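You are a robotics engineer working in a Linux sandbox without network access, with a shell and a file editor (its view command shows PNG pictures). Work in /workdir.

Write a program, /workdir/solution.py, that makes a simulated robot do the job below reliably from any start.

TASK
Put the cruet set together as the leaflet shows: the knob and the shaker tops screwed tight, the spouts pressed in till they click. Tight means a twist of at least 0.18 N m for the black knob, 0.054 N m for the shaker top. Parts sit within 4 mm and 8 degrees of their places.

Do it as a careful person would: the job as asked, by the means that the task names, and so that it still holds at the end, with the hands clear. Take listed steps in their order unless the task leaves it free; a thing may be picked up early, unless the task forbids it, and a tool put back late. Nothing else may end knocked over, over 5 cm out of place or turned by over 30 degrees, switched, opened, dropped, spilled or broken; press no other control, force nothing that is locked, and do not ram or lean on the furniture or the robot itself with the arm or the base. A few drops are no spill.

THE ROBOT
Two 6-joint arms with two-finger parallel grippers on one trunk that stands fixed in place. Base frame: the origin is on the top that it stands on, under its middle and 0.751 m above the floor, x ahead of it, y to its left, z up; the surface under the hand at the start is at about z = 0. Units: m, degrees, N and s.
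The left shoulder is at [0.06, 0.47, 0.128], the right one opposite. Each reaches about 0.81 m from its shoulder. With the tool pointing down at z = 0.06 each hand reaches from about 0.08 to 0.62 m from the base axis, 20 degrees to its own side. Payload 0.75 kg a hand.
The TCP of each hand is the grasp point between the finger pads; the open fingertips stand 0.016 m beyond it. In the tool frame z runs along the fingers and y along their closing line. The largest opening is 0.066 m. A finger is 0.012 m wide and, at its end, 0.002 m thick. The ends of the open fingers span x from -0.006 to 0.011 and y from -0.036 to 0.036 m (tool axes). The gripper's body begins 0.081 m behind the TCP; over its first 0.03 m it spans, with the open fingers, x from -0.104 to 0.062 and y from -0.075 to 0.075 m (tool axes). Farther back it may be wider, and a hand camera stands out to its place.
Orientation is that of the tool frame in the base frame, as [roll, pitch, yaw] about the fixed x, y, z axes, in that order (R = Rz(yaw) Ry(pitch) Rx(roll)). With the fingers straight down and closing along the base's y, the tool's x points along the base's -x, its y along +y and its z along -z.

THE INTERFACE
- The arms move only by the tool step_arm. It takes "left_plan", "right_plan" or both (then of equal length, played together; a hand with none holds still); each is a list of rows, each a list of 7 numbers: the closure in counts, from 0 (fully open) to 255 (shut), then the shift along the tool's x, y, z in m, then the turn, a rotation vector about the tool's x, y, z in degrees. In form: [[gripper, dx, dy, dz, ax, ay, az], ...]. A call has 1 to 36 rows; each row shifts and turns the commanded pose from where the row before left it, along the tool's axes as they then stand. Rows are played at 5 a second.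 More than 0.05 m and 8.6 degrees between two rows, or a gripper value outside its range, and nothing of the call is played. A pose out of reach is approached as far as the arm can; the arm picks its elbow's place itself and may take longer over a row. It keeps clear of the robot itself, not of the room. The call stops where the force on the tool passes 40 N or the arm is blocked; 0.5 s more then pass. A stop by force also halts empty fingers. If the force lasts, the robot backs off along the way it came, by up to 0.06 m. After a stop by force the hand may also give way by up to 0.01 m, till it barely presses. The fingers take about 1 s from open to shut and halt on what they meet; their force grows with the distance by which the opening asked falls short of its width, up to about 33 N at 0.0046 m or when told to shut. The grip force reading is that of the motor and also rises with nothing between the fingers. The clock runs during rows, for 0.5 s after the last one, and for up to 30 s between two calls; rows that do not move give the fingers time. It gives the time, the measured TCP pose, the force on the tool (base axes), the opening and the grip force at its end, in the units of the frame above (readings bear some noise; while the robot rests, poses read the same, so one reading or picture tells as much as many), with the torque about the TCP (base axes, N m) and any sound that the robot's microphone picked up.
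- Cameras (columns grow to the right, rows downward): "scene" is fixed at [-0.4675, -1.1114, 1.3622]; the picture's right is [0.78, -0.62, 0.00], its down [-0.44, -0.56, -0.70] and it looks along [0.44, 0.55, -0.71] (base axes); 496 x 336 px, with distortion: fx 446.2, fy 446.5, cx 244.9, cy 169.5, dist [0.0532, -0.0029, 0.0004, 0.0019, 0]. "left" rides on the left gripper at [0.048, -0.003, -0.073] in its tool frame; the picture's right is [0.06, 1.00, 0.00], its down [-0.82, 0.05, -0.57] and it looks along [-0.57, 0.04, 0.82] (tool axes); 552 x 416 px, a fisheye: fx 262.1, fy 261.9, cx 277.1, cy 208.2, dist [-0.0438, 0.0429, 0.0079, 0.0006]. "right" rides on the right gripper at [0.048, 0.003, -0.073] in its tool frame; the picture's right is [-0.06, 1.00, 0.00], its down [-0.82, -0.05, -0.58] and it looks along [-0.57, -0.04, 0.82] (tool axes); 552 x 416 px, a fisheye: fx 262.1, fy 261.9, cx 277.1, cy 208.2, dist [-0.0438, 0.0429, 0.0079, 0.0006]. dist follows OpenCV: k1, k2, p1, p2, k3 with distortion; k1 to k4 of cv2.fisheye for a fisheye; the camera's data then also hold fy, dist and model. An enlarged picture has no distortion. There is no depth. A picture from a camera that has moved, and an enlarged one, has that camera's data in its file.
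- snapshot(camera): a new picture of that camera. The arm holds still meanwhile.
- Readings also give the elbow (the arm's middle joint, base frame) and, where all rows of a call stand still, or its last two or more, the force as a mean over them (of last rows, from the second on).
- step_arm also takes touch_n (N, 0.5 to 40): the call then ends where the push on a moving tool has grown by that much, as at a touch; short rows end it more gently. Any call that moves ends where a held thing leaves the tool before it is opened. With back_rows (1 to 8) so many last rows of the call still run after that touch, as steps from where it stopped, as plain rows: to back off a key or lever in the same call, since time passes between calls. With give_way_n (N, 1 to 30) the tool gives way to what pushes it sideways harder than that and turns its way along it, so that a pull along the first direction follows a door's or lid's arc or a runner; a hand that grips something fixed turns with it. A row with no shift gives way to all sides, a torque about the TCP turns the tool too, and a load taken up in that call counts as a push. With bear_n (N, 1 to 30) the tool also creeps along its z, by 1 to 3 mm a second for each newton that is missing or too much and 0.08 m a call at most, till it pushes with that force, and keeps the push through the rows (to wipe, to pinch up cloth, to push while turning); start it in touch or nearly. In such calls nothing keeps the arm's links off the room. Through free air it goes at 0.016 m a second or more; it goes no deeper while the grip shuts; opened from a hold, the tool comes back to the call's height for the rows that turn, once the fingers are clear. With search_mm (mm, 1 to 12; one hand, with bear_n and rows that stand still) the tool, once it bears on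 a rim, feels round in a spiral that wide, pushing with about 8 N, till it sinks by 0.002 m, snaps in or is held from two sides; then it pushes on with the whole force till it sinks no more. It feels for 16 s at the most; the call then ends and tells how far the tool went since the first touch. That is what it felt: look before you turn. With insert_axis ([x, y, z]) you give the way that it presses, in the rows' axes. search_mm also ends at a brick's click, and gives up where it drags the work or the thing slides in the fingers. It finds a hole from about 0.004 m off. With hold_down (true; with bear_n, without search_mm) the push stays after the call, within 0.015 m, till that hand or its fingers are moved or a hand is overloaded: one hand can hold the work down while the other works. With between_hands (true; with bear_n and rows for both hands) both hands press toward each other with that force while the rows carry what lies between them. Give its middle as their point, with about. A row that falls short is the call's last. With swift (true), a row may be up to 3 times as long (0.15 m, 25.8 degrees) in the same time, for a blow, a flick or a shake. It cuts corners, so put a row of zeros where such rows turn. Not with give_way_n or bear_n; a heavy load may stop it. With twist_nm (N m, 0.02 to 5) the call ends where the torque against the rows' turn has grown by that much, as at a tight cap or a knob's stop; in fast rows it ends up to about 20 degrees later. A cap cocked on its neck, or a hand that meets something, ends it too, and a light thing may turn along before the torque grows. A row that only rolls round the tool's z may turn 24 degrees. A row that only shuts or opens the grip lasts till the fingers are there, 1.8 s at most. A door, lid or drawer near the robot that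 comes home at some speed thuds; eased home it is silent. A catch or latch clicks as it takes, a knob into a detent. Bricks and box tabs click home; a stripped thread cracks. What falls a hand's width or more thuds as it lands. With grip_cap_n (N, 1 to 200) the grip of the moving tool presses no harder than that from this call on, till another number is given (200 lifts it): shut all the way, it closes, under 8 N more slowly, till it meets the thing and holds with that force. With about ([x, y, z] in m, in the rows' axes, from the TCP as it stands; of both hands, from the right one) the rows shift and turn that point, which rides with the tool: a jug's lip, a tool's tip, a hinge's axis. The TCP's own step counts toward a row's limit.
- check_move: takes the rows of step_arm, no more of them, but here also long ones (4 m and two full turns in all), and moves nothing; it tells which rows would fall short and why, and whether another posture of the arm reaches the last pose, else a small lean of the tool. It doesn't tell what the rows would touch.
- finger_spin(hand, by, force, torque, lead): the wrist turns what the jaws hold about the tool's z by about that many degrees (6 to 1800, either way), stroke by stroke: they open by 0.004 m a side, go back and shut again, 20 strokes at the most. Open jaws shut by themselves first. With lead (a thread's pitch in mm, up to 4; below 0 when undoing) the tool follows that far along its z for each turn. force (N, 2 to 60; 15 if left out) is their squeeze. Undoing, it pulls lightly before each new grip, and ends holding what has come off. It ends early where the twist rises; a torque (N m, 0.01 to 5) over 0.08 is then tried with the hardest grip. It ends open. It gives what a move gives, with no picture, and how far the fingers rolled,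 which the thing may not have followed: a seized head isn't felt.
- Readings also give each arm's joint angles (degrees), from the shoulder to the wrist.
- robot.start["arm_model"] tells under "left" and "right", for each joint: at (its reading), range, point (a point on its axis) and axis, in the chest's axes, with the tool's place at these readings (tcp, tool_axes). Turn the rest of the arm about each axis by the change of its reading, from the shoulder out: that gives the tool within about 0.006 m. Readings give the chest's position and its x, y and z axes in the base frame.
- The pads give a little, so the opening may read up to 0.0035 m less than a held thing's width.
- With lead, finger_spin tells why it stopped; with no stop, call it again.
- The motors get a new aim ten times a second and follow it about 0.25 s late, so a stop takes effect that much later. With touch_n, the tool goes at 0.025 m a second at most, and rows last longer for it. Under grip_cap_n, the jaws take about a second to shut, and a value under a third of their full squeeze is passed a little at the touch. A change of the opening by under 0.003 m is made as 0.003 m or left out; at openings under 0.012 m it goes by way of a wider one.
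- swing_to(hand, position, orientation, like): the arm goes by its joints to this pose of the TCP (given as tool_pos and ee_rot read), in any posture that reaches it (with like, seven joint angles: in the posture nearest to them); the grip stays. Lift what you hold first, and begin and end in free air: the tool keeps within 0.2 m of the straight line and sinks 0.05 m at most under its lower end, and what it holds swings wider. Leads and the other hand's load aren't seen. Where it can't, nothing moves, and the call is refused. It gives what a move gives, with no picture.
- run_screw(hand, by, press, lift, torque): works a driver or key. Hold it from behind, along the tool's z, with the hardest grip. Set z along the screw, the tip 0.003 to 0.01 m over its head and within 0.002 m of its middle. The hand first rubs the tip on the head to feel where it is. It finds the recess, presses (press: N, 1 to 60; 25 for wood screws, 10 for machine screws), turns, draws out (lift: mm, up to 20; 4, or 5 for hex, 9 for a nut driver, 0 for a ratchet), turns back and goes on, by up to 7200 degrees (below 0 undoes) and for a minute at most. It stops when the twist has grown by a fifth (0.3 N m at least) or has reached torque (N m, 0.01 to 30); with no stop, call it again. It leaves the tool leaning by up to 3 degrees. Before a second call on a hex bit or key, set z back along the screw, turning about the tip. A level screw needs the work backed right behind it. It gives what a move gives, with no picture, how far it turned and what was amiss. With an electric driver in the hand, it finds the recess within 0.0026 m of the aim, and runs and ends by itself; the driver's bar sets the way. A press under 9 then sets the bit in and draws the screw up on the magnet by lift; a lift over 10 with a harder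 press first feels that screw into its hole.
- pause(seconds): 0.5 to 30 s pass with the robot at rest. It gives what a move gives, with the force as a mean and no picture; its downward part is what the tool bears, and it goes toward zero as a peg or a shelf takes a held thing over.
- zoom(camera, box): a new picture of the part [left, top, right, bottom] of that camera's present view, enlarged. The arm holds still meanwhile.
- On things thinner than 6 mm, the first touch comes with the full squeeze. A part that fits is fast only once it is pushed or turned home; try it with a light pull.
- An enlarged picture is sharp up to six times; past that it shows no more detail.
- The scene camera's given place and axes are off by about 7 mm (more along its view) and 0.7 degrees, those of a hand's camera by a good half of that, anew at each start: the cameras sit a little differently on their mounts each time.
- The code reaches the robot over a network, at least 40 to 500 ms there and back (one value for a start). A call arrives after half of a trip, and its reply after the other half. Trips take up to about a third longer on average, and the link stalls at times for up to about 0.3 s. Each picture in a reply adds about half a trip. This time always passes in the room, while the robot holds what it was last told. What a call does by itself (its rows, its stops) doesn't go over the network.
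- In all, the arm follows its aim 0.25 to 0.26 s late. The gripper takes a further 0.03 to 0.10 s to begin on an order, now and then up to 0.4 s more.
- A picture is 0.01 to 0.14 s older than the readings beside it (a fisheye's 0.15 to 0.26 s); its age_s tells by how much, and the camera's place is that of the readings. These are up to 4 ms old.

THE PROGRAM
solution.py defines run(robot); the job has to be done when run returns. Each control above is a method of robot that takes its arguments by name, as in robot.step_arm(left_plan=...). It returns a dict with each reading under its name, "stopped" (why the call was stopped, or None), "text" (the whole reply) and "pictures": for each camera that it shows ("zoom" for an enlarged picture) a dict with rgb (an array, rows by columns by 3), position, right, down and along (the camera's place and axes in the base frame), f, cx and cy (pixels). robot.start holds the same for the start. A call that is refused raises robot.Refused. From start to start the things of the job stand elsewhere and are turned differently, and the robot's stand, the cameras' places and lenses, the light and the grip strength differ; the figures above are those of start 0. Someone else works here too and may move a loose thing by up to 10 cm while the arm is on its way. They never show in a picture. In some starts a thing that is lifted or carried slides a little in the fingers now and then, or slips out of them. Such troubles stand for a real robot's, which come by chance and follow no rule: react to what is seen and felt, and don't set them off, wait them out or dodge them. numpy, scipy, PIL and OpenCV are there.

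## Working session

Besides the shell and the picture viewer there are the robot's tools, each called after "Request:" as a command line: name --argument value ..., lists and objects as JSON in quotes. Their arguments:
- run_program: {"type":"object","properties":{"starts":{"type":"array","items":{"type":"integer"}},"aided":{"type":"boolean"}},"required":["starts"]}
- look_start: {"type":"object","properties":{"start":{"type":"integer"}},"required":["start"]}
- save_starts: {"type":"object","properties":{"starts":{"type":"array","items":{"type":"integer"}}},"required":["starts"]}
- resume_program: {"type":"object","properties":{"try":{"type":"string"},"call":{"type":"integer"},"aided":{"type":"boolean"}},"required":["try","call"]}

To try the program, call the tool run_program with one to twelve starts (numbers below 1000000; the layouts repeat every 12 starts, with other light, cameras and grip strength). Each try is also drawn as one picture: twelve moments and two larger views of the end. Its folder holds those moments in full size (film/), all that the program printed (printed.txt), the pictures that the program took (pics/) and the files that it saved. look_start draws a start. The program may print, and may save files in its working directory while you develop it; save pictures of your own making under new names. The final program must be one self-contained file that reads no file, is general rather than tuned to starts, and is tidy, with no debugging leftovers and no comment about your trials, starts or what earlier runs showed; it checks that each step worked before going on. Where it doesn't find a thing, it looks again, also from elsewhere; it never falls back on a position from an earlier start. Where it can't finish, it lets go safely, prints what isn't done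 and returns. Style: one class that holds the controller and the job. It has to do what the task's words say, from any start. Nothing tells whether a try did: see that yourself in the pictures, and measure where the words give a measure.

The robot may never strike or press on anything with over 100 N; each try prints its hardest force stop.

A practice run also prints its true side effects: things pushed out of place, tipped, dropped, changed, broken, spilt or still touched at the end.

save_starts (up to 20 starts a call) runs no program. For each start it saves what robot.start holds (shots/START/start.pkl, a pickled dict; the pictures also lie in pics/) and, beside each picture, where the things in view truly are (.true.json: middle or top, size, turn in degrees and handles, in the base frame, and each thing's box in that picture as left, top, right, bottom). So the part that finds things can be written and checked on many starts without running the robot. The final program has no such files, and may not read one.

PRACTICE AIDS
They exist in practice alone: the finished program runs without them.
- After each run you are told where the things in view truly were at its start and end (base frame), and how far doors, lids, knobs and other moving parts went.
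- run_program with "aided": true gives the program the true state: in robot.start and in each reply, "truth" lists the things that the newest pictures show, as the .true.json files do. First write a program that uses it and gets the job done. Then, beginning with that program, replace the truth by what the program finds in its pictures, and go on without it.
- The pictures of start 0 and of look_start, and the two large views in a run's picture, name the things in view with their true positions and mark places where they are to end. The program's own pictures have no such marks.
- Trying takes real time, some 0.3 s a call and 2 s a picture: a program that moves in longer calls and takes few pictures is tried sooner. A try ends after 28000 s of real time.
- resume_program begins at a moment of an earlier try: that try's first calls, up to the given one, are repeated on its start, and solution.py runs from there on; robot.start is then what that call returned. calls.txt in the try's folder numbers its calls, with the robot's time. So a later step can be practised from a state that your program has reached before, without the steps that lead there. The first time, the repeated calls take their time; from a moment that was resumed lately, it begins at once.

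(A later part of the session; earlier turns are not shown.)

View /workdir/runs/061_start116/film.png

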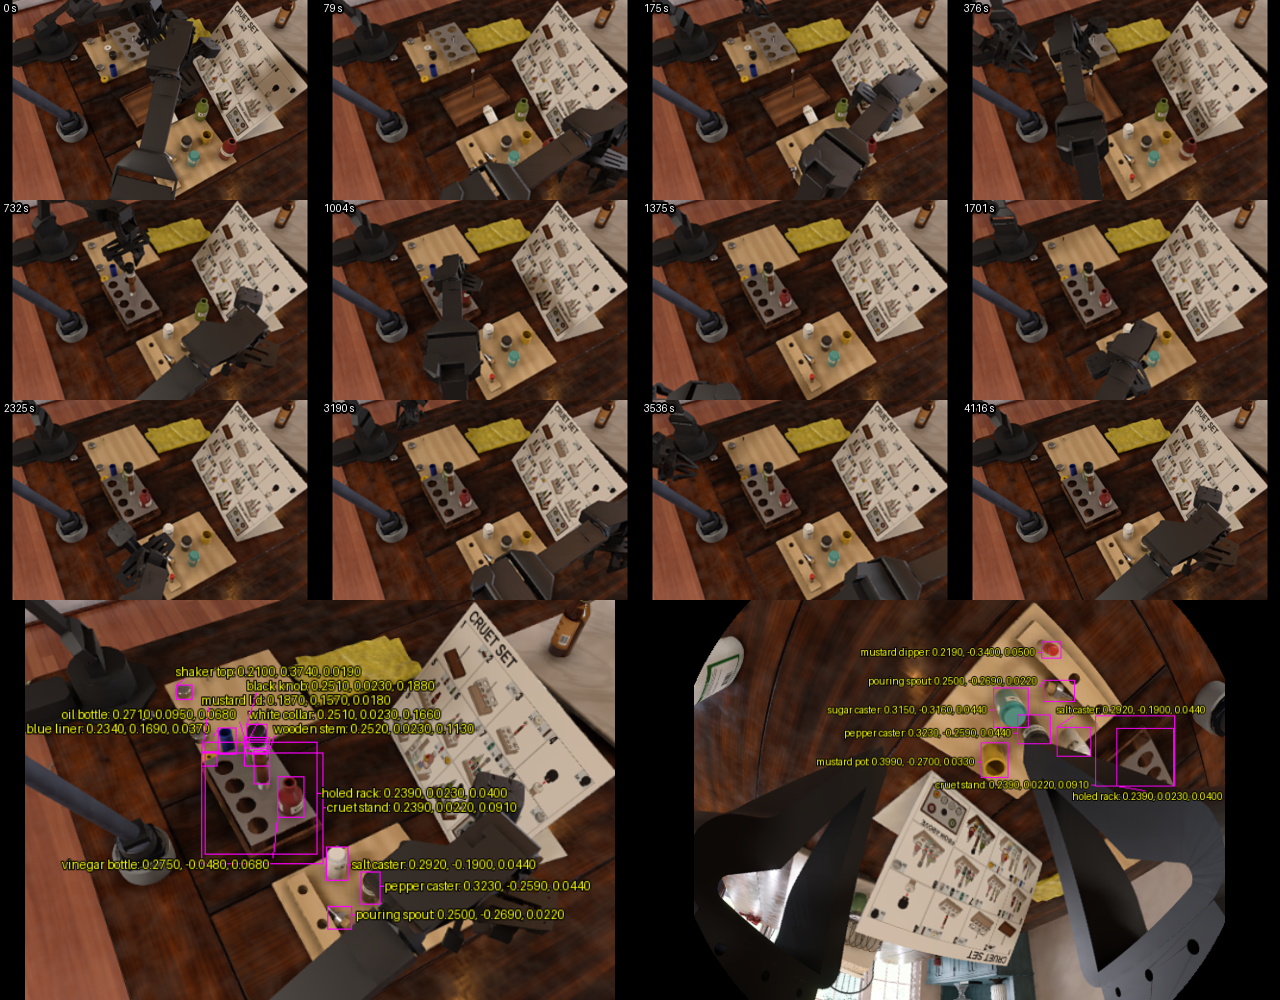

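View /workdir/runs/061_start122/film.png

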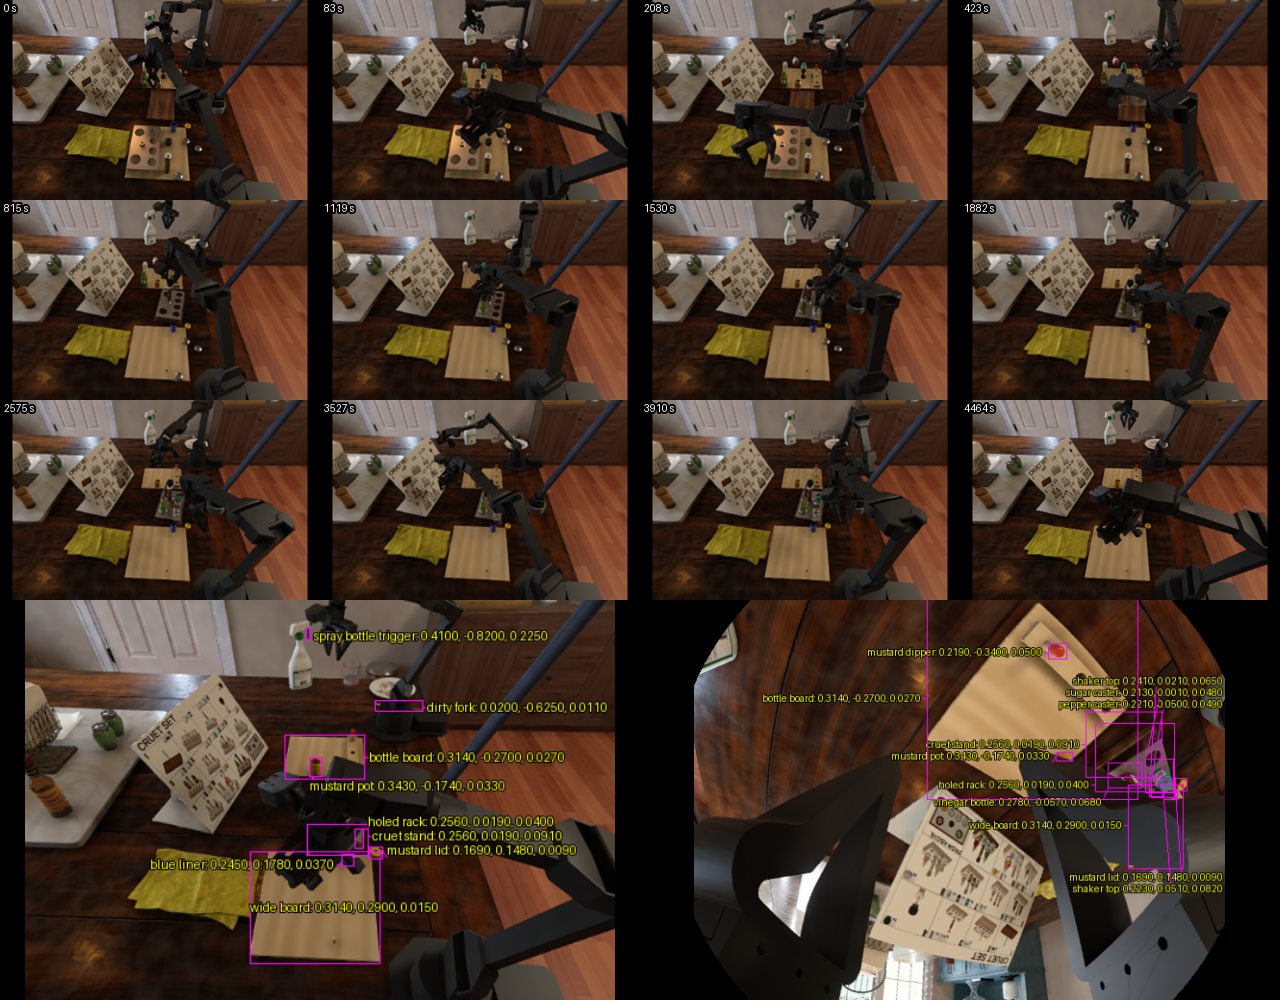

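```bash
cd /workdir && cat src/c_where.py src/d_survey.py
```

```text
    # ------------------------------------------------------------------ finding things

    def measure_light(self, views):
        for arm in self.arms:
            tones = np.vstack([self.tones(view.rgb[::4, ::4]).reshape(-1, 3) for view in views if view.arm is arm])
            arm.light = np.median(tones[tones[:, 0] > np.percentile(tones[:, 0], 80)], 0)

    def best_views(self, views, centre, solids, count, radius=0.015):
        """The nearest pictures that show a place, from different sides if possible."""
        if not views:
            return []
        points = centre + radius * np.vstack([heading(np.arange(5) * 0.4 * np.pi), UP])
        worth = np.array([self.unblocked(view, points, solids).mean() ** 2 / norm(centre - view.centre) for view in views])
        sights, chosen = unit([view.centre - centre for view in views]), []
        while len(chosen) < count and worth.max() > 0.2:
            best = worth.argmax()
            chosen.append(views[best])
            worth *= 1 - 0.5 * np.exp(-(angle_between(sights, sights[best]) / (25 * DEG)) ** 2)
            worth[best] = 0
        return chosen

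    def tint_share(self, thing, views, solids):
        """How well the pictures show a shape's colours on its surface, and other colours round it."""
        shape, sums = thing.shape, np.full((2, 2), [0.0, 1e-9])
        points, normals = thing.position + shape.skin[:, :3] @ thing.frame.T, shape.skin[:, 3:6] @ thing.frame.T
        for view in views:
            facing = dot(unit(view.centre - points), normals)
            shown = facing > 0.25
            shown[shown] = self.unblocked(view, points[shown], solids)
            if shown.any():
                around = heading(np.arange(12) * np.pi / 6) @ frame_along(middle_of(thing) - view.centre).T
                girth = ((points - middle_of(thing)) @ around.T).max(0)[:, None] + 0.007
                both = np.vstack([points[shown], middle_of(thing) + around * girth])
                tones = self.tones(self.sample(view.rgb, project(view, both)[None])[0])
                match = np.array([self.tint_match(view, tones, tint) for tint in shape.tints])
                area = (facing * shape.skin[:, 6])[shown]
                sums[0] += np.choose(shape.skin[shown, 7].astype(int), match[:, :-12]) @ area, area.sum()
                sums[1] += match[-1, -12:].mean(), 1
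        inside, outside = sums[:, 0] / sums[:, 1]
        return max(inside - 0.6 * outside * (shape.turned and shape.tints[-1] != "metal"), 0)

    @staticmethod
    def silhouette(view, solids):
        """A mask of the pixels that small solids cover."""
        mask = np.zeros(view.rgb.shape[:2], np.uint8)
        for solid in solids:
            rim = heading(np.arange(16) * np.pi / 8)
            points = np.vstack([np.sign(rim) * solid[12:15] + rim * radius + end * solid[14] * UP
                                for end, radius in zip((-1, 1), solid[15:])]) @ solid[3:12].reshape(3, 3).T + solid[:3]
            if (unit(points - view.centre) @ view.frame[:, 2] > 0.2).all():
                cv2.fillConvexPoly(mask, cv2.convexHull(np.int32(project(view, points))), 1)
        return cv2.dilate(mask, np.ones((5, 5), np.uint8))

    def table_grid(self, views, area=WORK_AREA, known=()):
        """A grid over the table, with the colour that each picture shows at each point unless a known thing explains it."""
        points = np.stack(np.meshgrid(np.arange(*area[:2], GRID_STEP), np.arange(*area[2:], GRID_STEP),
                                      GRID_LEVELS, indexing="ij"), -1)
        known, seen = np.vstack([ROBOT_SOLIDS[3:]] + [self.solids_of(self.things[name]) for name in known]), []
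        for view in views:
            coarse = points[1::3, 1::3, 1:2]
            clear = self.unblocked(view, coarse.reshape(-1, 3), ROBOT_SOLIDS[1:]).reshape(coarse.shape[:3])
            clear = np.pad(np.kron(clear, np.ones((3, 3, 1), np.float32)), ((0, 2), (0, 2), (0, 0)))
            weight = ndimage.minimum_filter(clear, (3, 3, 1))[:len(points), :points.shape[1]]
            weight = np.float32(weight / norm(points - view.centre) ** 2 * (norm(points - view.centre) < 0.6))
            pixels = project(view, points).reshape(len(points), -1, 2)
            weight *= self.sample(self.silhouette(view, known), pixels).reshape(weight.shape) == 0
            seen.append((view, weight, self.sample(view.rgb, pixels).reshape(points.shape)[weight > 0]))
        return Record(points=points, seen=seen, votes={})

    def tint_votes(self, grid, tint):
        """For each grid point, how much the pictures agree that it has a colour."""
        if tint not in grid.votes:
            total, weights = np.zeros((2,) + grid.points.shape[:3], np.float32)
            for view, weight, colours in grid.seen:
                total[weight > 0] += weight[weight > 0] * self.tint_match(view, self.tones(colours), tint)
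                weights += weight
            grid.votes[tint] = total / (weights + 12)
        return grid.votes[tint]

    def find_boards(self, grid):
        """The two boards show as light rectangles on the dark table; their outlines tell which is which."""
        light = np.minimum(self.tint_votes(grid, "board")[..., 0], 0.5) - 0.3
        marks = np.arange(-40, 41) * GRID_STEP
        cells = np.stack(np.meshgrid(marks, marks, [0.005], indexing="ij"), -1)[:, :, 0]
        frames, fits = turn_about(2, np.arange(0, 180, 1.5) * DEG), {}
        for name in BOARDS:
            shape, fits[name] = SHAPES[name], []
            masks = [np.clip(0.5 - solid_distance(shape.solids[0], cells @ frame) / GRID_STEP, 0, 1) for frame in frames]
            scores = np.array([cv2.filter2D(light, -1, mask, borderType=cv2.BORDER_CONSTANT) for mask in masks])
            for _ in BOARDS:
                k, *cell = np.unravel_index(scores.argmax(), scores.shape)
                centre = grid.points[tuple(cell)][0] * [1, 1, 0]
                views = self.best_views([entry[0] for entry in grid.seen], centre + 0.01 * UP, ROBOT_SOLIDS, 7, 0.1)
                guesses = [Record(shape=shape, position=centre, frame=frame)
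                           for frame in frames[k] @ turn_about(2, np.arange(4) * np.pi / 2)]
                fits[name].append(max((self.refine(guess, views, ROBOT_SOLIDS, 0.004, LEVEL, 0.025) for guess in guesses),
                                      key=lambda fit: fit.support))
                scores[:, norm(grid.points[:, :, 0] - centre) < 0.25] = -np.inf
        pairs = [pair for pair in itertools.product(*fits.values()) if norm(pair[0].position - pair[1].position) > 0.15]
        for name, fit in zip(BOARDS, max(pairs, key=lambda pair: pair[0].support + pair[1].support)):
            fit.name, self.things[name] = name, fit

    def standing_out(self, grid, tint, height, inside, gap):
        """For each grid point, how much more of a tint a footprint shows than the band round it, on any side."""
        votes = self.tint_votes(grid, tint)[..., abs(GRID_LEVELS - 0.005 - height).argmin()]
        band = abs(gap - 0.012) < 0.006
        sides = [band & (FOOTPRINT @ way > 0.7 * norm(FOOTPRINT)) for way in heading(np.arange(6) * np.pi / 3)]
        own, *around = (cv2.filter2D(votes, -1, np.float32(mask / mask.sum()), borderType=cv2.BORDER_REPLICATE)
                        for mask in [inside] + sides)
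        return own - 0.35 * np.mean(around, 0) - 0.45 * np.max(around, 0)

    def footprint_scores(self, shape, grid):
        """For each way in which a shape may rest, a score for each grid point and the height of the shape's middle."""
        if not shape.turned:
            votes = self.tint_votes(grid, shape.tints[0])[..., abs(GRID_LEVELS - 0.005 - shape.skin[0, 2]).argmin()]
            votes = votes * (distance_to(self.fixtures, grid.points[:, :, 0], 0.02) > 0.015)
            return [ndimage.gaussian_filter(votes, 0.3 * shape.reach / GRID_STEP)], [shape.middle[2]]
        size, lying = shape.solids[:, 15:].max(), []
        floors, gap = np.array([0, SOCKET_FLOOR - 0.005][:1 + (shape.name == "dipper")]), norm(FOOTPRINT) - size
        scores = [self.standing_out(grid, shape.tints[-1], floor + shape.skin[:, 2].mean(), gap < 0, gap) for floor in floors]
        for frame in attitudes([90], 15):
            local = FOOTPRINT @ frame + shape.middle
            gap = distance_to(shape.solids, local, 0.03)
            masks = [(gap < MM) & (abs(local[..., 2:] - shape.skin[shape.skin[:, 7] == k, 2]).min(-1) < GRID_STEP)
                     for k in range(len(shape.tints))]
            lying.append(sum(self.standing_out(grid, tint, size, mask, gap) * mask.sum()
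                             for tint, mask in zip(shape.tints, masks)) / np.sum(masks))
        return scores + [np.max(lying, 0)], np.r_[floors + shape.middle[2], size]

    def proposals(self, shape, grid):
        """Likely places of a shape's middle, the best first."""
        scores, middles = self.footprint_scores(shape, grid)
        points = grid.points[None, :, :, 0] * [1, 1, 0] + np.multiply.outer(middles, UP)[:, None, None] + 0.005 * UP
        fixed = np.vstack([ROBOT_SOLIDS[1:], self.fixtures])
        scores = np.array(scores) * (distance_to(fixed, points * [1, 1, 0.5], 0.02) > 0.015)
        if shape.turned:
            scores *= distance_to(self.scenery(BOARDS), points, 0.004) > 0.002
        while scores.max() > 0.03:
            best = np.unravel_index(scores.argmax(), scores.shape)
            yield points[best]
            near = norm(points - points[best]) < max(0.6 * shape.reach, 0.02)
            scores[near] *= 0.75
            scores[best[0], near[best[0]]] = 0

    def fit_near(self, shape, centre, views, solids, frames, span):
        """The best fit of a shape that rests near a point; its merit tells how sure the pictures make it."""
        views = self.best_views(views, centre, solids, 5 if shape.turned else 7, 0.5 * shape.reach)
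        if not views:
            return None
        levels = np.arange(-0.001, max(centre[2] * shape.turned, 0.025), 0.002)
        around = np.multiply.outer((0.3, 1), shape.reach * heading(np.arange(8) * np.pi / 4))
        columns = centre * [1, 1, 0] + around.reshape(-1, 1, 3)
        ground = ((distance_to(solids, columns + levels[:, None] * UP, 0.001) < 0) * (levels + 0.001)).max(1)
        fits = [self.refine(guess, views, solids, 1.1 * shape.spacing, LOOSE if shape.turned else LEVEL)
                for guess in self.search(shape, centre, views, frames, span, solids, (ground.min(), ground.max()))]
        best = max(fits, key=lambda fit: self.judge(fit, views, solids))
        if shape.turned:
            other = Record(shape=shape, position=best.position, frame=best.frame)
            self.turn_over(other)
            other = self.refine(other, views, solids, 1.1 * shape.spacing)
            self.judge(other, views, solids)
            best, other = sorted((best, other), key=lambda fit: -self.evidence(fit))
            best.lead = self.evidence(best) - self.evidence(other)
        elif 0.25 < best.support < 0.6:
            askew = self.refine(best, views, solids, 1.1 * shape.spacing)
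            if self.judge(askew, views, solids) > 1.2 * best.merit:
                best = askew
        return best

    @staticmethod
    def evidence(fit):
        """What speaks for a fit against its reverse: each edge found counts for it, each edge missed counts against it."""
        found, expected, _ = fit.tally.sum(0)
        return 60 * fit.merit + found - 0.66 * expected

    def judge(self, fit, views, solids):
        """Give a fit its merit, by outline, colour and contact with the ground."""
        shape = fit.shape
        gap = distance_to(solids, fit.position + shape.edges[:, :3] @ fit.frame.T, 0.02).min()
        gap = max(abs(gap), self.overlap(fit, solids)) * shape.turned
        coverage = min(1.0, fit.sightings / min(2.5, 0.7 * len(views)))
        fit.merit = fit.support * np.sqrt(self.tint_share(fit, views, solids) * coverage) / (1 + (gap / 0.007) ** 2)
        return fit.merit

    @staticmethod
    def convinces(fit):
        """Whether a fit to close pictures surely shows its thing; a clear outline makes up for a dull colour."""
        return fit.merit > (0.27 if fit.support > 0.6 else 0.35) or fit.support > TOLD_BY_OUTLINE.get(fit.shape.name, 1)

    @staticmethod
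    def overlap(thing, solids):
        """How deep a thing reaches into solids."""
        balls = thing.shape.balls
        return (balls[:, 3] - distance_to(solids, thing.position + balls[:, :3] @ thing.frame.T, 0.02)).max()

    def candidates(self, shape, wanted, grid, sure):
        """Fits of a shape at the likeliest places, until enough of them are sure."""
        views, solids, found = [entry[0] for entry in grid.seen], self.scenery(), []
        frames = LOOSE_ATTITUDES if shape.turned else turn_about(2, np.arange(0, 360, 4) * DEG)
        for place in itertools.islice(self.proposals(shape, grid), 6 + 3 * wanted if shape.turned else 4):
            if any(fit.merit > SURE and norm(middle_of(fit) - place) < shape.reach for fit in found):
                continue
            fit = self.fit_near(shape, place, views, solids, frames, max(0.011, 0.4 * shape.reach))
            found += [fit] if fit else []
            if sum(fit.merit > sure for fit in found) >= wanted + (shape.name in ("spout", "top")):
                break
        return found

    def find_things(self, names, grid, sure, refuted):
        """Look for things in a grid's pictures; the best fits take their places first, unsure ones after a close look."""
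        shapes = [shape_of(name).name for name in names]
        fits = [fit for kind in dict.fromkeys(shapes) for fit in self.candidates(SHAPES[kind], shapes.count(kind), grid, sure)]
        for fit in sorted(fits, key=lambda fit: -fit.merit):
            fit.name = next((name for name in names if shape_of(name) is fit.shape and name not in self.things), None)
            tried = [norm(middle_of(fit) - place) for shape, place in refuted if shape is fit.shape]
            if fit.name and fit.merit > DOUBTFUL and len(tried) < 4 and min(tried, default=1) > 0.008 \
                    and self.overlap(fit, self.scenery()) < 0.007:
                self.things[fit.name] = fit
                if fit.merit < sure and not self.inspect(fit):
                    refuted.append((fit.shape, middle_of(self.things.pop(fit.name))))

    def find_leaflet(self, marks, views):
        """A solid for the leaning leaflet and the room behind it, from the landmarks on its face and its bright paper."""
        marks = marks[(marks[:, 2] > 0.02) & (marks[:, 0] > 0.42) & (norm(marks[:, :2]) < 0.9)]
        frames = turn_about(2, np.arange(-45, 46) * DEG) @ turn_about(1, LEAFLET_LEAN)
        depths = marks @ frames[:, :, 0].T
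        level = abs(depths[:, None] - depths) < 0.003
        if len(marks) == 0 or level.sum(1).max() < 8:
            return UNSEEN[2:]
        mark, k = np.unravel_index(level.sum(1).argmax(), depths.shape)
        face = marks[level[mark, :, k]] @ frames[k] / MM
        depth, across = np.median(face[:, 0]), np.median(face[:, 1]) + np.arange(-450, 451, 5)
        foot = depth * np.tan(LEAFLET_LEAN)
        strip = np.array(list(itertools.product([depth], across, foot + np.arange(15, 120, 15)))) * MM @ frames[k].T
        paper = np.zeros(len(strip))
        for view in views:
            bright = self.tones(self.sample(view.rgb, project(view, strip)[None])[0])[:, 0] - view.arm.light[0] > -0.6
            paper += (bright - 0.6) * self.unblocked(view, strip, ROBOT_SOLIDS)
        fill = np.convolve(np.sign(paper).reshape(len(across), -1).sum(1), np.ones(LEAFLET_WIDTH // 5), "same")
        middles = across[fill > fill.max() - 10]
        solid = box((depth - 2, middles.min() - LEAFLET_WIDTH / 2 - 5, foot),
                    (depth + 200, middles.max() + LEAFLET_WIDTH / 2 + 5, foot + 315))
        return placed_solids([solid], np.zeros(3), frames[k])

    def look_round(self, arm, poses, jitter):
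        """Wide pictures of an arm's half of the table from all round."""
        views = []
        for pose in poses[arm.name]:
            *position, yaw, lean = pose + jitter * self.random.normal(0, (0.02, 0.02, 0.005, 12, 4))
            goal, slack = inverse(arm, np.array(position), tool_frame(yaw * DEG, lean * DEG))
            if slack > 0 and self.clearance(arm, goal, self.moving_balls(arm), self.obstacles(arm)) > 0.015:
                self.travel(arm, goal, 0.035)
                views.append(self.snapshot(arm))
        self.rest(arm, 0.035)
        return views

    def missing(self, names=LARGE_THINGS + SMALL_THINGS):
        return [name for name in names if name not in self.things]

    def take_stock(self, names, views, area, sure):
        """Find things in pictures, group by group, each in what those before it leave unexplained; then look on the rack too."""
        refuted, grey = [], [name for name in SMALL_THINGS if "metal" in shape_of(name).tints]
        for group, known in ((LARGE_THINGS + ("set",), ()), (set(SMALL_THINGS) - set(grey), ("rack",)),
                             (SMALL_THINGS, ("rack",) + SMALL_THINGS), (SMALL_THINGS, SMALL_THINGS)):
            if wanted := [name for name in self.missing(names) if name in group]:
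                known = [name for name in known if name in self.things]
                self.find_things(wanted, self.table_grid(views, area, known), sure, refuted)
            self.unseen = self.blanket(names)

    def blanket(self, names):
        """What the arms keep out of while some things may be anywhere."""
        lost = self.missing(names)
        return UNSEEN[:bool(lost) + bool({"stand", "set"} & set(lost))]

    def survey(self):
        """Photograph the table from all round, calibrate both arms on the pictures and find what is there."""
        for arm in self.arms:
            start = self.joints(arm)
            self.follow(arm, self.joint_path(arm, [start, self.shifted(arm, start, 0.06 * UP)], 0.03))
            self.lose_anchor(arm)
        self.rest(self.arms[1], 0.035)
        views = [view for arm in self.arms for view in self.look_round(arm, SURVEY, 0)]
        marks = self.calibrate(views)
        self.measure_light(views)
        self.fixtures, self.unseen = np.vstack([SURROUNDS, self.find_leaflet(marks, views)]), UNSEEN[:2]
        self.find_boards(self.table_grid(views))
        self.take_stock(self.missing(), views, WORK_AREA, SURE)
        self.search_for(self.missing(), self.arms[::-1])

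    def forget_moved(self, views):
        """Strike off the loose things that new pictures no longer show where they were; returns them by name."""
        moved = {}
        for name in [name for name in SMALL_THINGS if name in self.things and name not in self.fitted]:
            thing, solids = self.things[name], self.scenery([name])
            best = self.best_views(views, middle_of(thing), solids, 4)
            if len(best) > 2 and norm(best[1].centre - thing.position) < 0.4 and not self.holder_of(thing):
                fit = self.refine(thing, best, solids, 2 * MM, belief(3, 5))
                if self.judge(fit, best, solids) < 2 * DOUBTFUL and fit.support < 0.5:
                    moved[name] = self.things.pop(name)
        return moved

    def search_for(self, names, arms):
        """Look round with one arm after the other until the things are found; both keep high meanwhile.

        Other things that have left their places are searched for too, and stay obstacles there if they are not found.
        """
        views, moved = [], {}
        try:
            for (poses, area), arm in itertools.product(((SURVEY, WORK_AREA), (OUTSKIRTS, WHOLE_TABLE)), arms):
                if self.missing(names + list(moved)) and not arm.held:
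                    self.withdraw(arm.other)
                    self.withdraw(arm)
                    self.unseen = self.blanket(names)
                    views += self.look_round(arm, poses, 1)
                    moved.update(self.forget_moved(views))
                    self.take_stock(list(dict.fromkeys(names + self.missing(self.to_do()))), views, area, 1.0)
        finally:
            self.things, self.unseen = {**moved, **self.things}, UNSEEN[:0]
```

```bash
cd /workdir && cat src/e_grasp.py; sed -n 1,300p src/f_handle.py
```

```text
    # ------------------------------------------------------------------ planning grasps

    def seat_of(self, name):
        """Where a part belongs, by what is known of its carrier now."""
        step = STEPS[name]
        carrier, frame = self.things[step.carrier], self.things["stand"].frame
        mouth = carrier.position + carrier.frame @ (step.place + step.depth * UP)
        return Record(position=mouth - step.depth * frame[:, 2], frame=frame, depth=step.depth, carrier=carrier)

    def ease(self, arm, positions, frames, openings, shifts, solids, spare):
        """How well a hand can take poses and make the shifts from them: 1 at best, -inf without so much room to spare."""
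        poses = positions + shifts
        q, slack = inverse(arm, poses, np.broadcast_to(frames, poses.shape + (3,)))
        slack = np.where((np.ptp(q, axis=0).max(-1) < 80 * DEG) & (frames[..., 2, 2] < 0.05), slack.min(0), -1)
        gap, openings = np.full(slack.shape, -1.0), np.broadcast_to(openings, slack.shape)
        for opening in np.unique(openings):
            tried = (slack > max(spare, 0) / MM * DEG) & (openings == opening)
            gap[tried] = 0.008
            for postures in q:
                if tried.any():
                    gap[tried] = np.minimum(gap[tried], self.clearance(arm, postures[tried], hand_balls(opening), solids, 0.008))
                    tried &= gap > spare
        return np.where(gap > spare, 1 - (1 - gap / 0.008) ** 2 - 0.5 * np.exp(-abs(slack) / (8 * DEG)), -np.inf)

    def work_solids(self, name):
        """What a hand has to keep clear of while it handles a thing; it may come a little closer to the ground."""
        solids = self.scenery([name])
        solids[(solids[:, 2] < 0.006) & (solids[:, 12] > 0.1), 2] -= MM
        return solids

    def ease_at(self, arm, thing, goal, rise, grasps, yaws, play, spare=1.5 * MM):
        """The ease of each grasp, turned by each yaw round the thing's axis, with the thing at a goal."""
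        spins = goal.frame @ turn_about(2, yaws)
        positions = goal.position + np.einsum("yij,gj->gyi", spins, [grasp.position for grasp in grasps])
        frames = spins @ np.array([grasp.frame for grasp in grasps])[:, None]
        back = -frames[..., 2] * np.array([grasp.retreat for grasp in grasps])[:, None, None]
        shifts = np.array([0 * back, back / 2, back, 0 * back + rise / 2 * UP, 0 * back + rise * UP])
        openings = np.minimum([[grasp.width + 2 * play] for grasp in grasps], FULL_OPENING)
        return self.ease(arm, positions, frames, openings, shifts, self.work_solids(thing.name), spare), positions, frames

    @staticmethod
    def liking(shape, grasp):
        """The worth of a grasp by itself. A spout is pressed by its nozzle, and the camera should see the dipper's stalk."""
        worth = min(grasp.touch / 0.012, 1) - (grasp.lean / 100) ** 2 - 6 * abs(grasp.height - shape.middle[2])
        if shape.name == "spout" and grasp.height < NOZZLE_FOOT:
            worth -= 0.3 + 30 * (NOZZLE_FOOT - grasp.height)
        if shape.name == "dipper":
            worth -= 0.5 * np.exp(-((grasp.lean + 28) / 30) ** 2)
        return worth

    @staticmethod
    def carries_level(arm, thing, goal, rise, positions, frames):
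        """For TCP poses on a wide thing: whether the arm can take it to a goal by the shorter turn without tilting it."""
        share = np.linspace(0, 1, 7)[:, None, None]
        spins = turn_about(2, share * turn_vector(goal.frame @ thing.frame.T)[2])
        places = thing.position + share[..., None] * (goal.position - thing.position) + max(rise, 0.03) * UP
        q, slack = inverse(arm, places + apply(spins, positions - thing.position), spins @ frames)
        return (slack.min(0) > 0) & (abs(np.diff(q, axis=0)).max((0, -1)) < 80 * DEG)

    def rank_grasps(self, arm, thing, goal=None, rise=0.0, room=AMPLE):
        """Grasps with which an arm can lower a thing to a goal and, given the room, take it where it is; the best first."""
        grasps, yaws = grasp_options(thing.shape), np.arange(24) * 15 * DEG
        merit = np.zeros((len(grasps), len(yaws)))
        if room:
            merit, positions, frames = self.ease_at(arm, thing, thing, 0.025, grasps, yaws, *room)
            merit -= 1.2 * abs(frames[..., 2, 1])
            if goal and not thing.shape.turned:
                merit[~self.carries_level(arm, thing, goal, rise, positions, frames)] = -np.inf
            possible = np.flatnonzero(np.isfinite(merit).any(1))
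            grasps, merit = [grasps[k] for k in possible], merit[possible]
        if goal and grasps:
            there = self.ease_at(arm, thing, goal, rise, grasps, yaws, RELEASE_PLAY)[0]
            merit += there.max(1, keepdims=True) if thing.shape.turned else there
        for grasp, row in zip(grasps, merit):
            grasp.arm, grasp.play = arm, (room or AMPLE)[0]
            grasp.merit = row.max() + self.liking(thing.shape, grasp) + self.whim()
        ranked = [spun(grasp, yaws[row.argmax()]) for grasp, row in zip(grasps, merit) if np.isfinite(grasp.merit)]
        return sorted(ranked, key=lambda grasp: -grasp.merit)

    @staticmethod
    def present_grasp(arm):
        """The grasp as the held thing really sits in it."""
        return Record(**{**vars(arm.grasp), "position": -arm.held.position @ arm.held.frame, "frame": arm.held.frame.T})

    def plan_handover(self, thing, first, seconds):
        """A grasp for the other hand that fits beside the first one, and a pose in the air for passing the thing; or None."""
        giver, pairs = swept_balls(first, RELEASE_PLAY), []
        for second in seconds:
            taker, yaws = swept_balls(second, PICK_PLAY), np.arange(12) * 30 * DEG + np.arctan2(*first.frame[1::-1, 1])
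            gaps = [(cdist(giver[:, :3], taker[:, :3] @ spin.T) - giver[:, 3:] - taker[:, 3]).min()
                    for spin in turn_about(2, yaws - np.arctan2(*second.frame[1::-1, 1]))]
            pairs += [(second.merit + 100 * min(gap, 0.012), spun(second, yaw - np.arctan2(*second.frame[1::-1, 1])))
                      for gap, yaw in zip(gaps, yaws) if gap > 0.005]
        places = self.random.uniform((0.17, -0.2, 0.14), (0.42, 0.2, 0.33), (3000, 3))
        frames, solids = Rotation.random(3000, random_state=self.random).as_matrix(), self.scenery([thing.name])
        for _, second in sorted(pairs, key=lambda pair: -pair[0])[:12]:
            postures, merit = [], -2 * places[:, 2]
            for grasp in (first, second):
                tools = frames @ grasp.frame
                back = np.array([0, grasp.retreat + STANDOFF])[:, None, None] * tools[:, :, 2]
                q, slack = inverse(grasp.arm, places + frames @ grasp.position - back, np.array([tools] * 2))
                merit = merit + np.where(slack.min(0) > 6 * DEG, np.minimum(slack.min(0), 25 * DEG), -np.inf)
                postures.append(q)
            for k in np.argsort(-merit)[:min(np.isfinite(merit).sum(), 30)]:
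                links = [self.arm_solids(grasp.arm, q[0, k])[len(HAND_SOLIDS):] for grasp, q in zip((first, second), postures)]
                if all(self.clearance(grasp.arm, q[:, k], hand_balls(FULL_OPENING), np.vstack([solids, other])).min() > 0.025
                       for grasp, q, other in zip((first, second), postures, links[::-1])):
                    return Record(grasp=second, posture=postures[0][0, k])
        return None

    def plan_release(self, arm, goal, rise):
        """The attitude in which the held thing can best be lowered to a goal, or None."""
        held, grasp = arm.held, self.present_grasp(arm)
        yaws = np.arange(72 if held.thing.shape.turned else 1) * 5 * DEG
        ease, positions, frames = (part[0] for part in self.ease_at(arm, held.thing, goal, rise, [grasp], yaws, RELEASE_PLAY, 0))
        ease -= 0.08 * norm(inverse(arm, positions, frames)[0] - self.joints(arm))
        return goal.frame @ turn_about(2, yaws[ease.argmax()]) if np.isfinite(ease.max()) else None

    # ------------------------------------------------------------------ looking closely

    def nearest_first(self, point):
        return sorted(self.arms, key=lambda arm: norm(point - arm.shoulder))

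    def close_view(self, centre, radius, solids, worth):
        """An enlarged picture of a place from the direction of most worth, in a list that is empty if there is none."""
        points = centre + 0.5 * min(radius, 0.03) * np.vstack([heading(np.arange(5) * 0.4 * np.pi), UP])
        for arm in self.nearest_first(centre):
            if not arm.held and self.go_and_see(arm, points, worth, solids, 0.12 + radius):
                return [self.zoom(arm, centre, radius)]
        return []

    @staticmethod
    def from_a_new_side(views, centre, rise):
        """The worth of lines of sight: best at the given rise and square to those of the pictures so far."""
        sides = [unit((view.centre - centre)[:2]) for view in views]
        return lambda sights: -6 * (sights[:, 2] - rise) ** 2 - 2 * sum(dot(unit(sights[:, :2]), side) ** 2 for side in sides)

    def set_on_ground(self, thing):
        """Make a thing's pose agree with its resting on what lies under it."""
        if thing.frame[2, 2] > np.cos(4 * DEG if thing.shape.turned else 1.5 * DEG):
            self.shift_thing(thing, np.zeros(3), turn_onto(thing.frame[:, 2], UP), middle_of(thing))
        if thing.shape.turned:
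            gap = distance_to(self.scenery([thing.name]), thing.position + thing.shape.hull @ thing.frame.T, 0.02).min()
            thing.position = thing.position - UP * gap * (abs(gap) < 0.004)

    @staticmethod
    def shift_thing(thing, shift, rotation, pivot):
        thing.position, thing.frame = pivot + shift + rotation @ (thing.position - pivot), rotation @ thing.frame

    def turn_over(self, thing):
        self.shift_thing(thing, np.zeros(3), turn(np.pi * thing.frame[:, 0]), middle_of(thing))

    def inspect(self, thing):
        """Look at a thing from two sides or more and note exactly how it lies; tells whether it is there."""
        shape, centre, solids, views = thing.shape, middle_of(thing), self.scenery([thing.name]), []
        frames = LOOSE_ATTITUDES if shape.turned else turn_about(2, np.arange(-12, 13, 2) * DEG) @ thing.frame
        radius, reversible = shape.reach + 0.012, shape.name in ("stem", "collar")
        for _ in range(2):
            views += self.close_view(centre, radius, solids, self.from_a_new_side(views, centre, 0.6))
        fit = self.fit_near(shape, centre, views, solids, frames, 0.011)
        if fit is None or fit.merit < 0.2 and fit.support < 0.5:
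            return False
        if not self.convinces(fit) or shape.turned and not reversible and (fit.lead < 12 or fit.support < 0.62):
            end = unit(fit.frame[:, 2] * np.sign(fit.frame[2, 2] + 0.5) + 0.7 * UP)
            views += self.close_view(middle_of(fit), radius, solids, lambda sights: 4 * sights @ end)
            fit = self.fit_near(shape, middle_of(fit), views, solids, frames, 0.008)
        if fit is None or not self.convinces(fit):
            return False
        thing.position, thing.frame = fit.position, fit.frame
        if reversible and thing.frame[2, 2] < 0:
            self.turn_over(thing)
        if shape.turned:
            thing.frame = frame_along(thing.frame[:, 2])
        self.set_on_ground(thing)
        return True

    def locate(self, name):
        """A loose thing with its present pose; it is searched for if it is not where it was."""
        thing, arms = self.things.get(name), self.arms
        if thing and not any(self.inspect(thing) for _ in range(1 if thing.shape.turned else 2)):
            arms = self.nearest_first(self.things.pop(name).position)
        self.search_for([name], arms)
        if name not in self.things:
            raise Setback("the %s is nowhere to be seen" % name)
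        return self.things[name]

    def locate_set(self):
        """Measure again where the stand is; all that is on it counts as one thing meanwhile."""
        riders = [name for name in self.to_do()[:1] if self.fitted and self.is_put_in(self.things.get(name))]
        parts = {name: self.things.pop(name) for name in ["stand"] + self.fitted + riders}
        base = parts.get("rack", parts["stand"])
        origin, attitude = base.position, base.frame
        solids = np.vstack([self.solids_of(part) for part in parts.values()])
        solids = placed_solids(solids, -origin @ attitude, attitude.T)
        SHAPES["set"] = finish_shape(Record(**{**vars(base.shape), "name": "set", "solids": solids}))
        self.things["set"] = Record(name="set", shape=SHAPES["set"], position=origin, frame=attitude)
        try:
            found = self.locate("set")
        finally:
            self.things.pop("set", None)
            self.things.update(parts)
        shift, twist = (found.position - origin) * [1, 1, 0], turn_vector(found.frame @ attitude.T) * UP
        trust = 0.4 if norm(shift) < 0.004 and norm(twist) < 1.2 * DEG else 1
        for part in parts.values():
            self.shift_thing(part, trust * shift, turn(trust * twist), origin)

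    # ------------------------------------------------------------------ picking up and setting down

    def steer(self, arm, position, frame, tolerance, step=0.008, point=np.zeros(3)):
        """Move straight to a pose in free air, and correct until a point of the tool is where it should be."""
        for _ in range(4):
            self.move_straight(arm, position, frame, step)
            origin, attitude = self.pose(arm)
            if norm((origin + attitude @ point - position - frame @ point) * [1, 1, 0.6]) < tolerance:
                return

    @staticmethod
    def grasp_pose(thing, grasp, back=0.0):
        frame = thing.frame @ grasp.frame
        return thing.position + thing.frame @ grasp.position - back * frame[:, 2], frame

    def look_again(self, arm, thing, prior, span):
        """Correct a thing's pose by one enlarged picture from the hand that is at it."""
        view = self.zoom(arm, middle_of(thing), thing.shape.reach + 0.01)
        view.slack = scatter(0.35)
        seen = self.refine(thing, [view], self.scenery([thing.name]), 1.5 * MM, prior, span)
        if seen.support < 0.45:
            raise Setback("the %s is not where it was" % thing.name)
        thing.position, thing.frame = seen.position, seen.frame
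        if holder := self.holder_of(thing):
            self.hold(holder, thing)

    def reach_for(self, thing, grasp, back, prior):
        """Bring the open fingers round a thing, from some way back."""
        arm = grasp.arm
        self.travel(arm, inverse(arm, *self.grasp_pose(thing, grasp, back))[0])
        self.set_opening(arm, grasp.width + 2 * grasp.play)
        self.look_again(arm, thing, prior, 0.007)
        self.steer(arm, *self.grasp_pose(thing, grasp, 0.7 * grasp.retreat), 1.5 * MM)
        self.steer(arm, *self.grasp_pose(thing, grasp), 1.6 * MM)

    def grip(self, thing, grasp, force):
        """Shut the fingers; that centres the thing between them."""
        arm = grasp.arm
        arm.grasp = grasp
        self.set_opening(arm, 0, grip_cap_n=force)
        if not -4.5 * MM < arm.opening - grasp.width < 2.5 * MM or arm.opening < 2 * MM:
            raise Setback("the %s was not gripped properly" % thing.name)
        position, frame = self.pose(arm)
        contact, across = thing.position + grasp.height * thing.frame[:, 2], frame[:, 1]
        axis = thing.frame[:, 2] - across * (thing.frame[:, 2] @ across)
        self.shift_thing(thing, across * ((position - contact) @ across), turn_onto(thing.frame[:, 2], axis), contact)
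        self.hold(arm, thing)

    def pick(self, thing, grasp):
        """Take a thing and lift it clear."""
        arm = grasp.arm
        self.reach_for(thing, grasp, grasp.retreat, belief((2.5, 2.5, 1), 0.7))
        self.grip(thing, grasp, GRIP_FORCE if thing.shape.turned else HARD_GRIP)
        self.lift_out(arm, 0.025)
        self.check_grip(arm)

    def lift_out(self, arm, least):
        """Raise the held thing straight up, by so much at least and right out of its seat if it is in there."""
        thing = arm.held.thing
        if thing.name in STEPS and STEPS[thing.name].carrier in ("stand", *self.fitted):
            seat = self.seat_of(thing.name)
            if norm((thing.position - seat.position)[:2]) < 0.012:
                least = max(least, seat.depth + 2 * HOVER - self.height_over(arm, seat))
        if least > 0:
            self.move_straight(arm, self.pose(arm)[0] + least * UP, step=0.007, free=False)

    def hand_over(self, giver, seconds):
        """Pass the held thing to the other hand, which takes it with one of the given grasps; tells whether one fits."""
        thing = giver.held.thing
        plan = self.plan_handover(thing, self.present_grasp(giver), seconds)
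        if plan is None:
            return False
        self.travel(giver, plan.posture, step=0.026)
        self.check_grip(giver)
        self.reach_for(thing, plan.grasp, plan.grasp.retreat + STANDOFF, belief(2.5, 0.7))
        self.grip(thing, plan.grasp, GRIP_FORCE)
        self.release(giver, STANDOFF)
        self.rest(giver)
        self.check_grip(giver.other)
        return True

    def room_round(self, thing, rooms=(AMPLE, NARROW, TIGHT)):
        """The first of the rooms with which a thing can be gripped, or None."""
        return next((room for room in rooms if any(self.rank_grasps(arm, thing, room=room) for arm in self.arms)), None)

    def first_grasp(self, thing, goal=None, rise=0.0):
        """The best grasp that serves for taking a thing to a goal, else one from which the other hand can take it over."""
        def best(*purpose):
            grasps = [grasp for arm in self.arms for grasp in self.rank_grasps(arm, thing, *purpose, room=room)[:8]]
            return sorted(grasps, key=lambda grasp: -grasp.merit)

        room = self.room_round(thing)
        if not room:
            raise Setback("there is no way to grip the %s" % thing.name)
        choices = best(goal, rise)[:1]
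        if goal and thing.shape.turned and not (choices and choices[0].merit > 0.6):
            firsts = best()
            seconds = {arm.name: self.rank_grasps(arm.other, thing, goal, rise, room=None)[:24] for arm in self.arms}
            for first in firsts:
                if self.plan_handover(thing, first, seconds[first.arm.name]):
                    return first
        return (choices or best())[0]

    def loose_things(self, apart_from):
        return [self.things[name] for name in self.to_do() if name in self.things and self.things[name] is not apart_from]

    def in_the_way(self, thing):
        """The loose things that lean on a large one, or the fewest neighbours without which a thing could be gripped."""
        solids, middle = self.solids_of(thing), middle_of(thing)
        others = self.loose_things(thing)
        others.sort(key=lambda other: 0.1 * norm(middle_of(other) - middle) - self.overlap(other, solids))
        if not thing.shape.turned and (leaning := [other for other in others if self.overlap(other, solids) > -0.002]):
            return leaning
        for group in [()] + [(other,) for other in others[:4]] + list(itertools.combinations(others[:3], 2)):
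            for other in group:
                del self.things[other.name]
            room = self.room_round(thing, (NARROW,))
            self.things.update({other.name: other for other in group})
            if room:
                return group
        return ()

    def set_aside(self, things):
        """Move those of the things that can be gripped to free places; tells whether there were any."""
        things = [thing for thing in things if thing.shape.turned and self.room_round(thing)]
        for thing in things:
            thing = self.locate(thing.name)
            self.pick(thing, self.first_grasp(thing))
            self.park(self.holder_of(thing))
        return bool(things)

    def fetch(self, thing, goal, rise):
        """Get a thing into a hand that can lower it to a goal, passing it between the hands if need be; returns that arm."""
        if not self.holder_of(thing):
            self.pick(thing, self.first_grasp(thing, goal, rise))
        for _ in range(4):
            arm = self.holder_of(thing)
            if self.plan_release(arm, goal, rise) is not None:
                return arm
            if not (thing.shape.turned and (self.hand_over(arm, self.rank_grasps(arm.other, thing, goal, rise, room=None)[:24])
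                                            or self.hand_over(arm, self.rank_grasps(arm.other, thing, room=None)[:60]))):
                break
        self.park(self.holder_of(thing))
        raise Setback("the %s cannot be put in place as it was held" % thing.name)

    @staticmethod
    def has_load(arm):
        return arm.held and arm.opening > max(arm.grasp.width - 5 * MM, 2 * MM)

    def spin_seen(self, thing, view, solids):
        """The attitude of a thing that may have turned about its own axis between the fingers."""
        angles = np.arange(-100, 101, 2) * DEG
        frames = thing.frame @ turn_about(2, angles)
        votes = [self.edge_votes(Record(shape=thing.shape, position=thing.position, frame=frame), view, solids, 0.004)[0].max()
                 for frame in frames]
        return frames[np.argmax((np.array(votes) + 1) * (1 + 0.2 * np.exp(-abs(angles) / (15 * DEG))))]

    def slid_fits(self, thing, view, solids, tool):
        """Fits of a held thing at the poses to which it may have slid or swivelled between the pads."""
        frames, middle = turn(np.outer(np.arange(-36, 37, 3) * DEG, tool[:, 1])) @ thing.frame, middle_of(thing)
        for along in np.linspace(-1, 1, 7) * min(0.6 * thing.shape.reach, 0.027):
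            for guess in self.search(thing.shape, middle + along * thing.frame[:, 2], [view], frames, 0.01, solids, (-1, 1), 2):
                guess.position -= tool[:, 1] * ((middle_of(guess) - middle) @ tool[:, 1])
                yield self.refine(guess, [view], solids, 2 * MM, belief((5, 0.6, 5), (0.6, 5, 0.6), tool), 0.003)

    def check_grip(self, arm):
        """See whether the held thing is still in the fingers, and how it sits there."""
        thing, tool = arm.held.thing, self.pose(arm)[1]
        view = self.zoom(arm, middle_of(thing), thing.shape.reach + 0.016)
        if not self.has_load(arm):
            raise Setback("the %s has slipped out of the fingers" % thing.name)
        view.slack, solids = scatter(0.35), self.scenery([thing.name])
        if not thing.shape.turned:
            thing.frame = self.spin_seen(thing, view, solids)
        fit = self.refine(thing, [view], solids, 1.5 * MM, belief((1.5, 0.6, 1.5), (0.6, 1.5, 1.5), tool), 0.004)
        if fit.support < (0.7 if thing.shape.turned else 0.55):
            slid = max(self.slid_fits(thing, view, solids, tool), key=lambda slid: slid.tally[0] @ [1, -0.45, 0])
            fit = slid if slid.support > max(fit.support + 0.03 + 4 / slid.tally[0, 1], 0.55) else fit
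        if fit.support < 0.3 and thing.shape.turned:
            raise Setback("the %s does not sit well in the fingers" % thing.name)
        thing.position, thing.frame = fit.position, fit.frame
        self.hold(arm, thing)

    @staticmethod
    def tool_for(arm, position, frame):
        """The TCP pose that puts the held thing at a pose."""
        attitude = frame @ arm.held.frame.T
        return position - attitude @ arm.held.position, attitude

    def release(self, arm, standoff=0.0):
        """Let go, and back the fingers away from the thing."""
        arm.held = None
        self.set_opening(arm, arm.grasp.width + 2 * RELEASE_PLAY)
        position, frame = self.pose(arm)
        self.move_straight(arm, position - (arm.grasp.retreat + standoff) * frame[:, 2], frame, 0.008)

    def carry(self, arm, position, frame):
        """Bring the held thing to a pose, the last part of the way from above; it may shift in the fingers meanwhile."""
        for _ in range(3):
            tool, attitude = self.tool_for(arm, position, frame)
            above, slack = inverse(arm, tool + np.array([[0.018], [0.009], [0]]) * UP, np.array([attitude] * 3))
            if slack.max() < -3 * DEG:
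                raise Setback("the %s is out of reach of its place as it is held" % arm.held.thing.name)
            goal = above[np.argmax(slack > min(0, slack.max() - DEG))]
            self.travel(arm, goal, 0.02, 0.026 if arm.held.thing.shape.turned else 0.018)
            self.check_grip(arm)
            if norm(turn_vector(self.tool_for(arm, position, frame)[1] @ attitude.T)) < 6 * DEG:
                break
        self.move_straight(arm, *self.tool_for(arm, position, frame), 0.008)

    def set_down(self, arm, position, frame):
```

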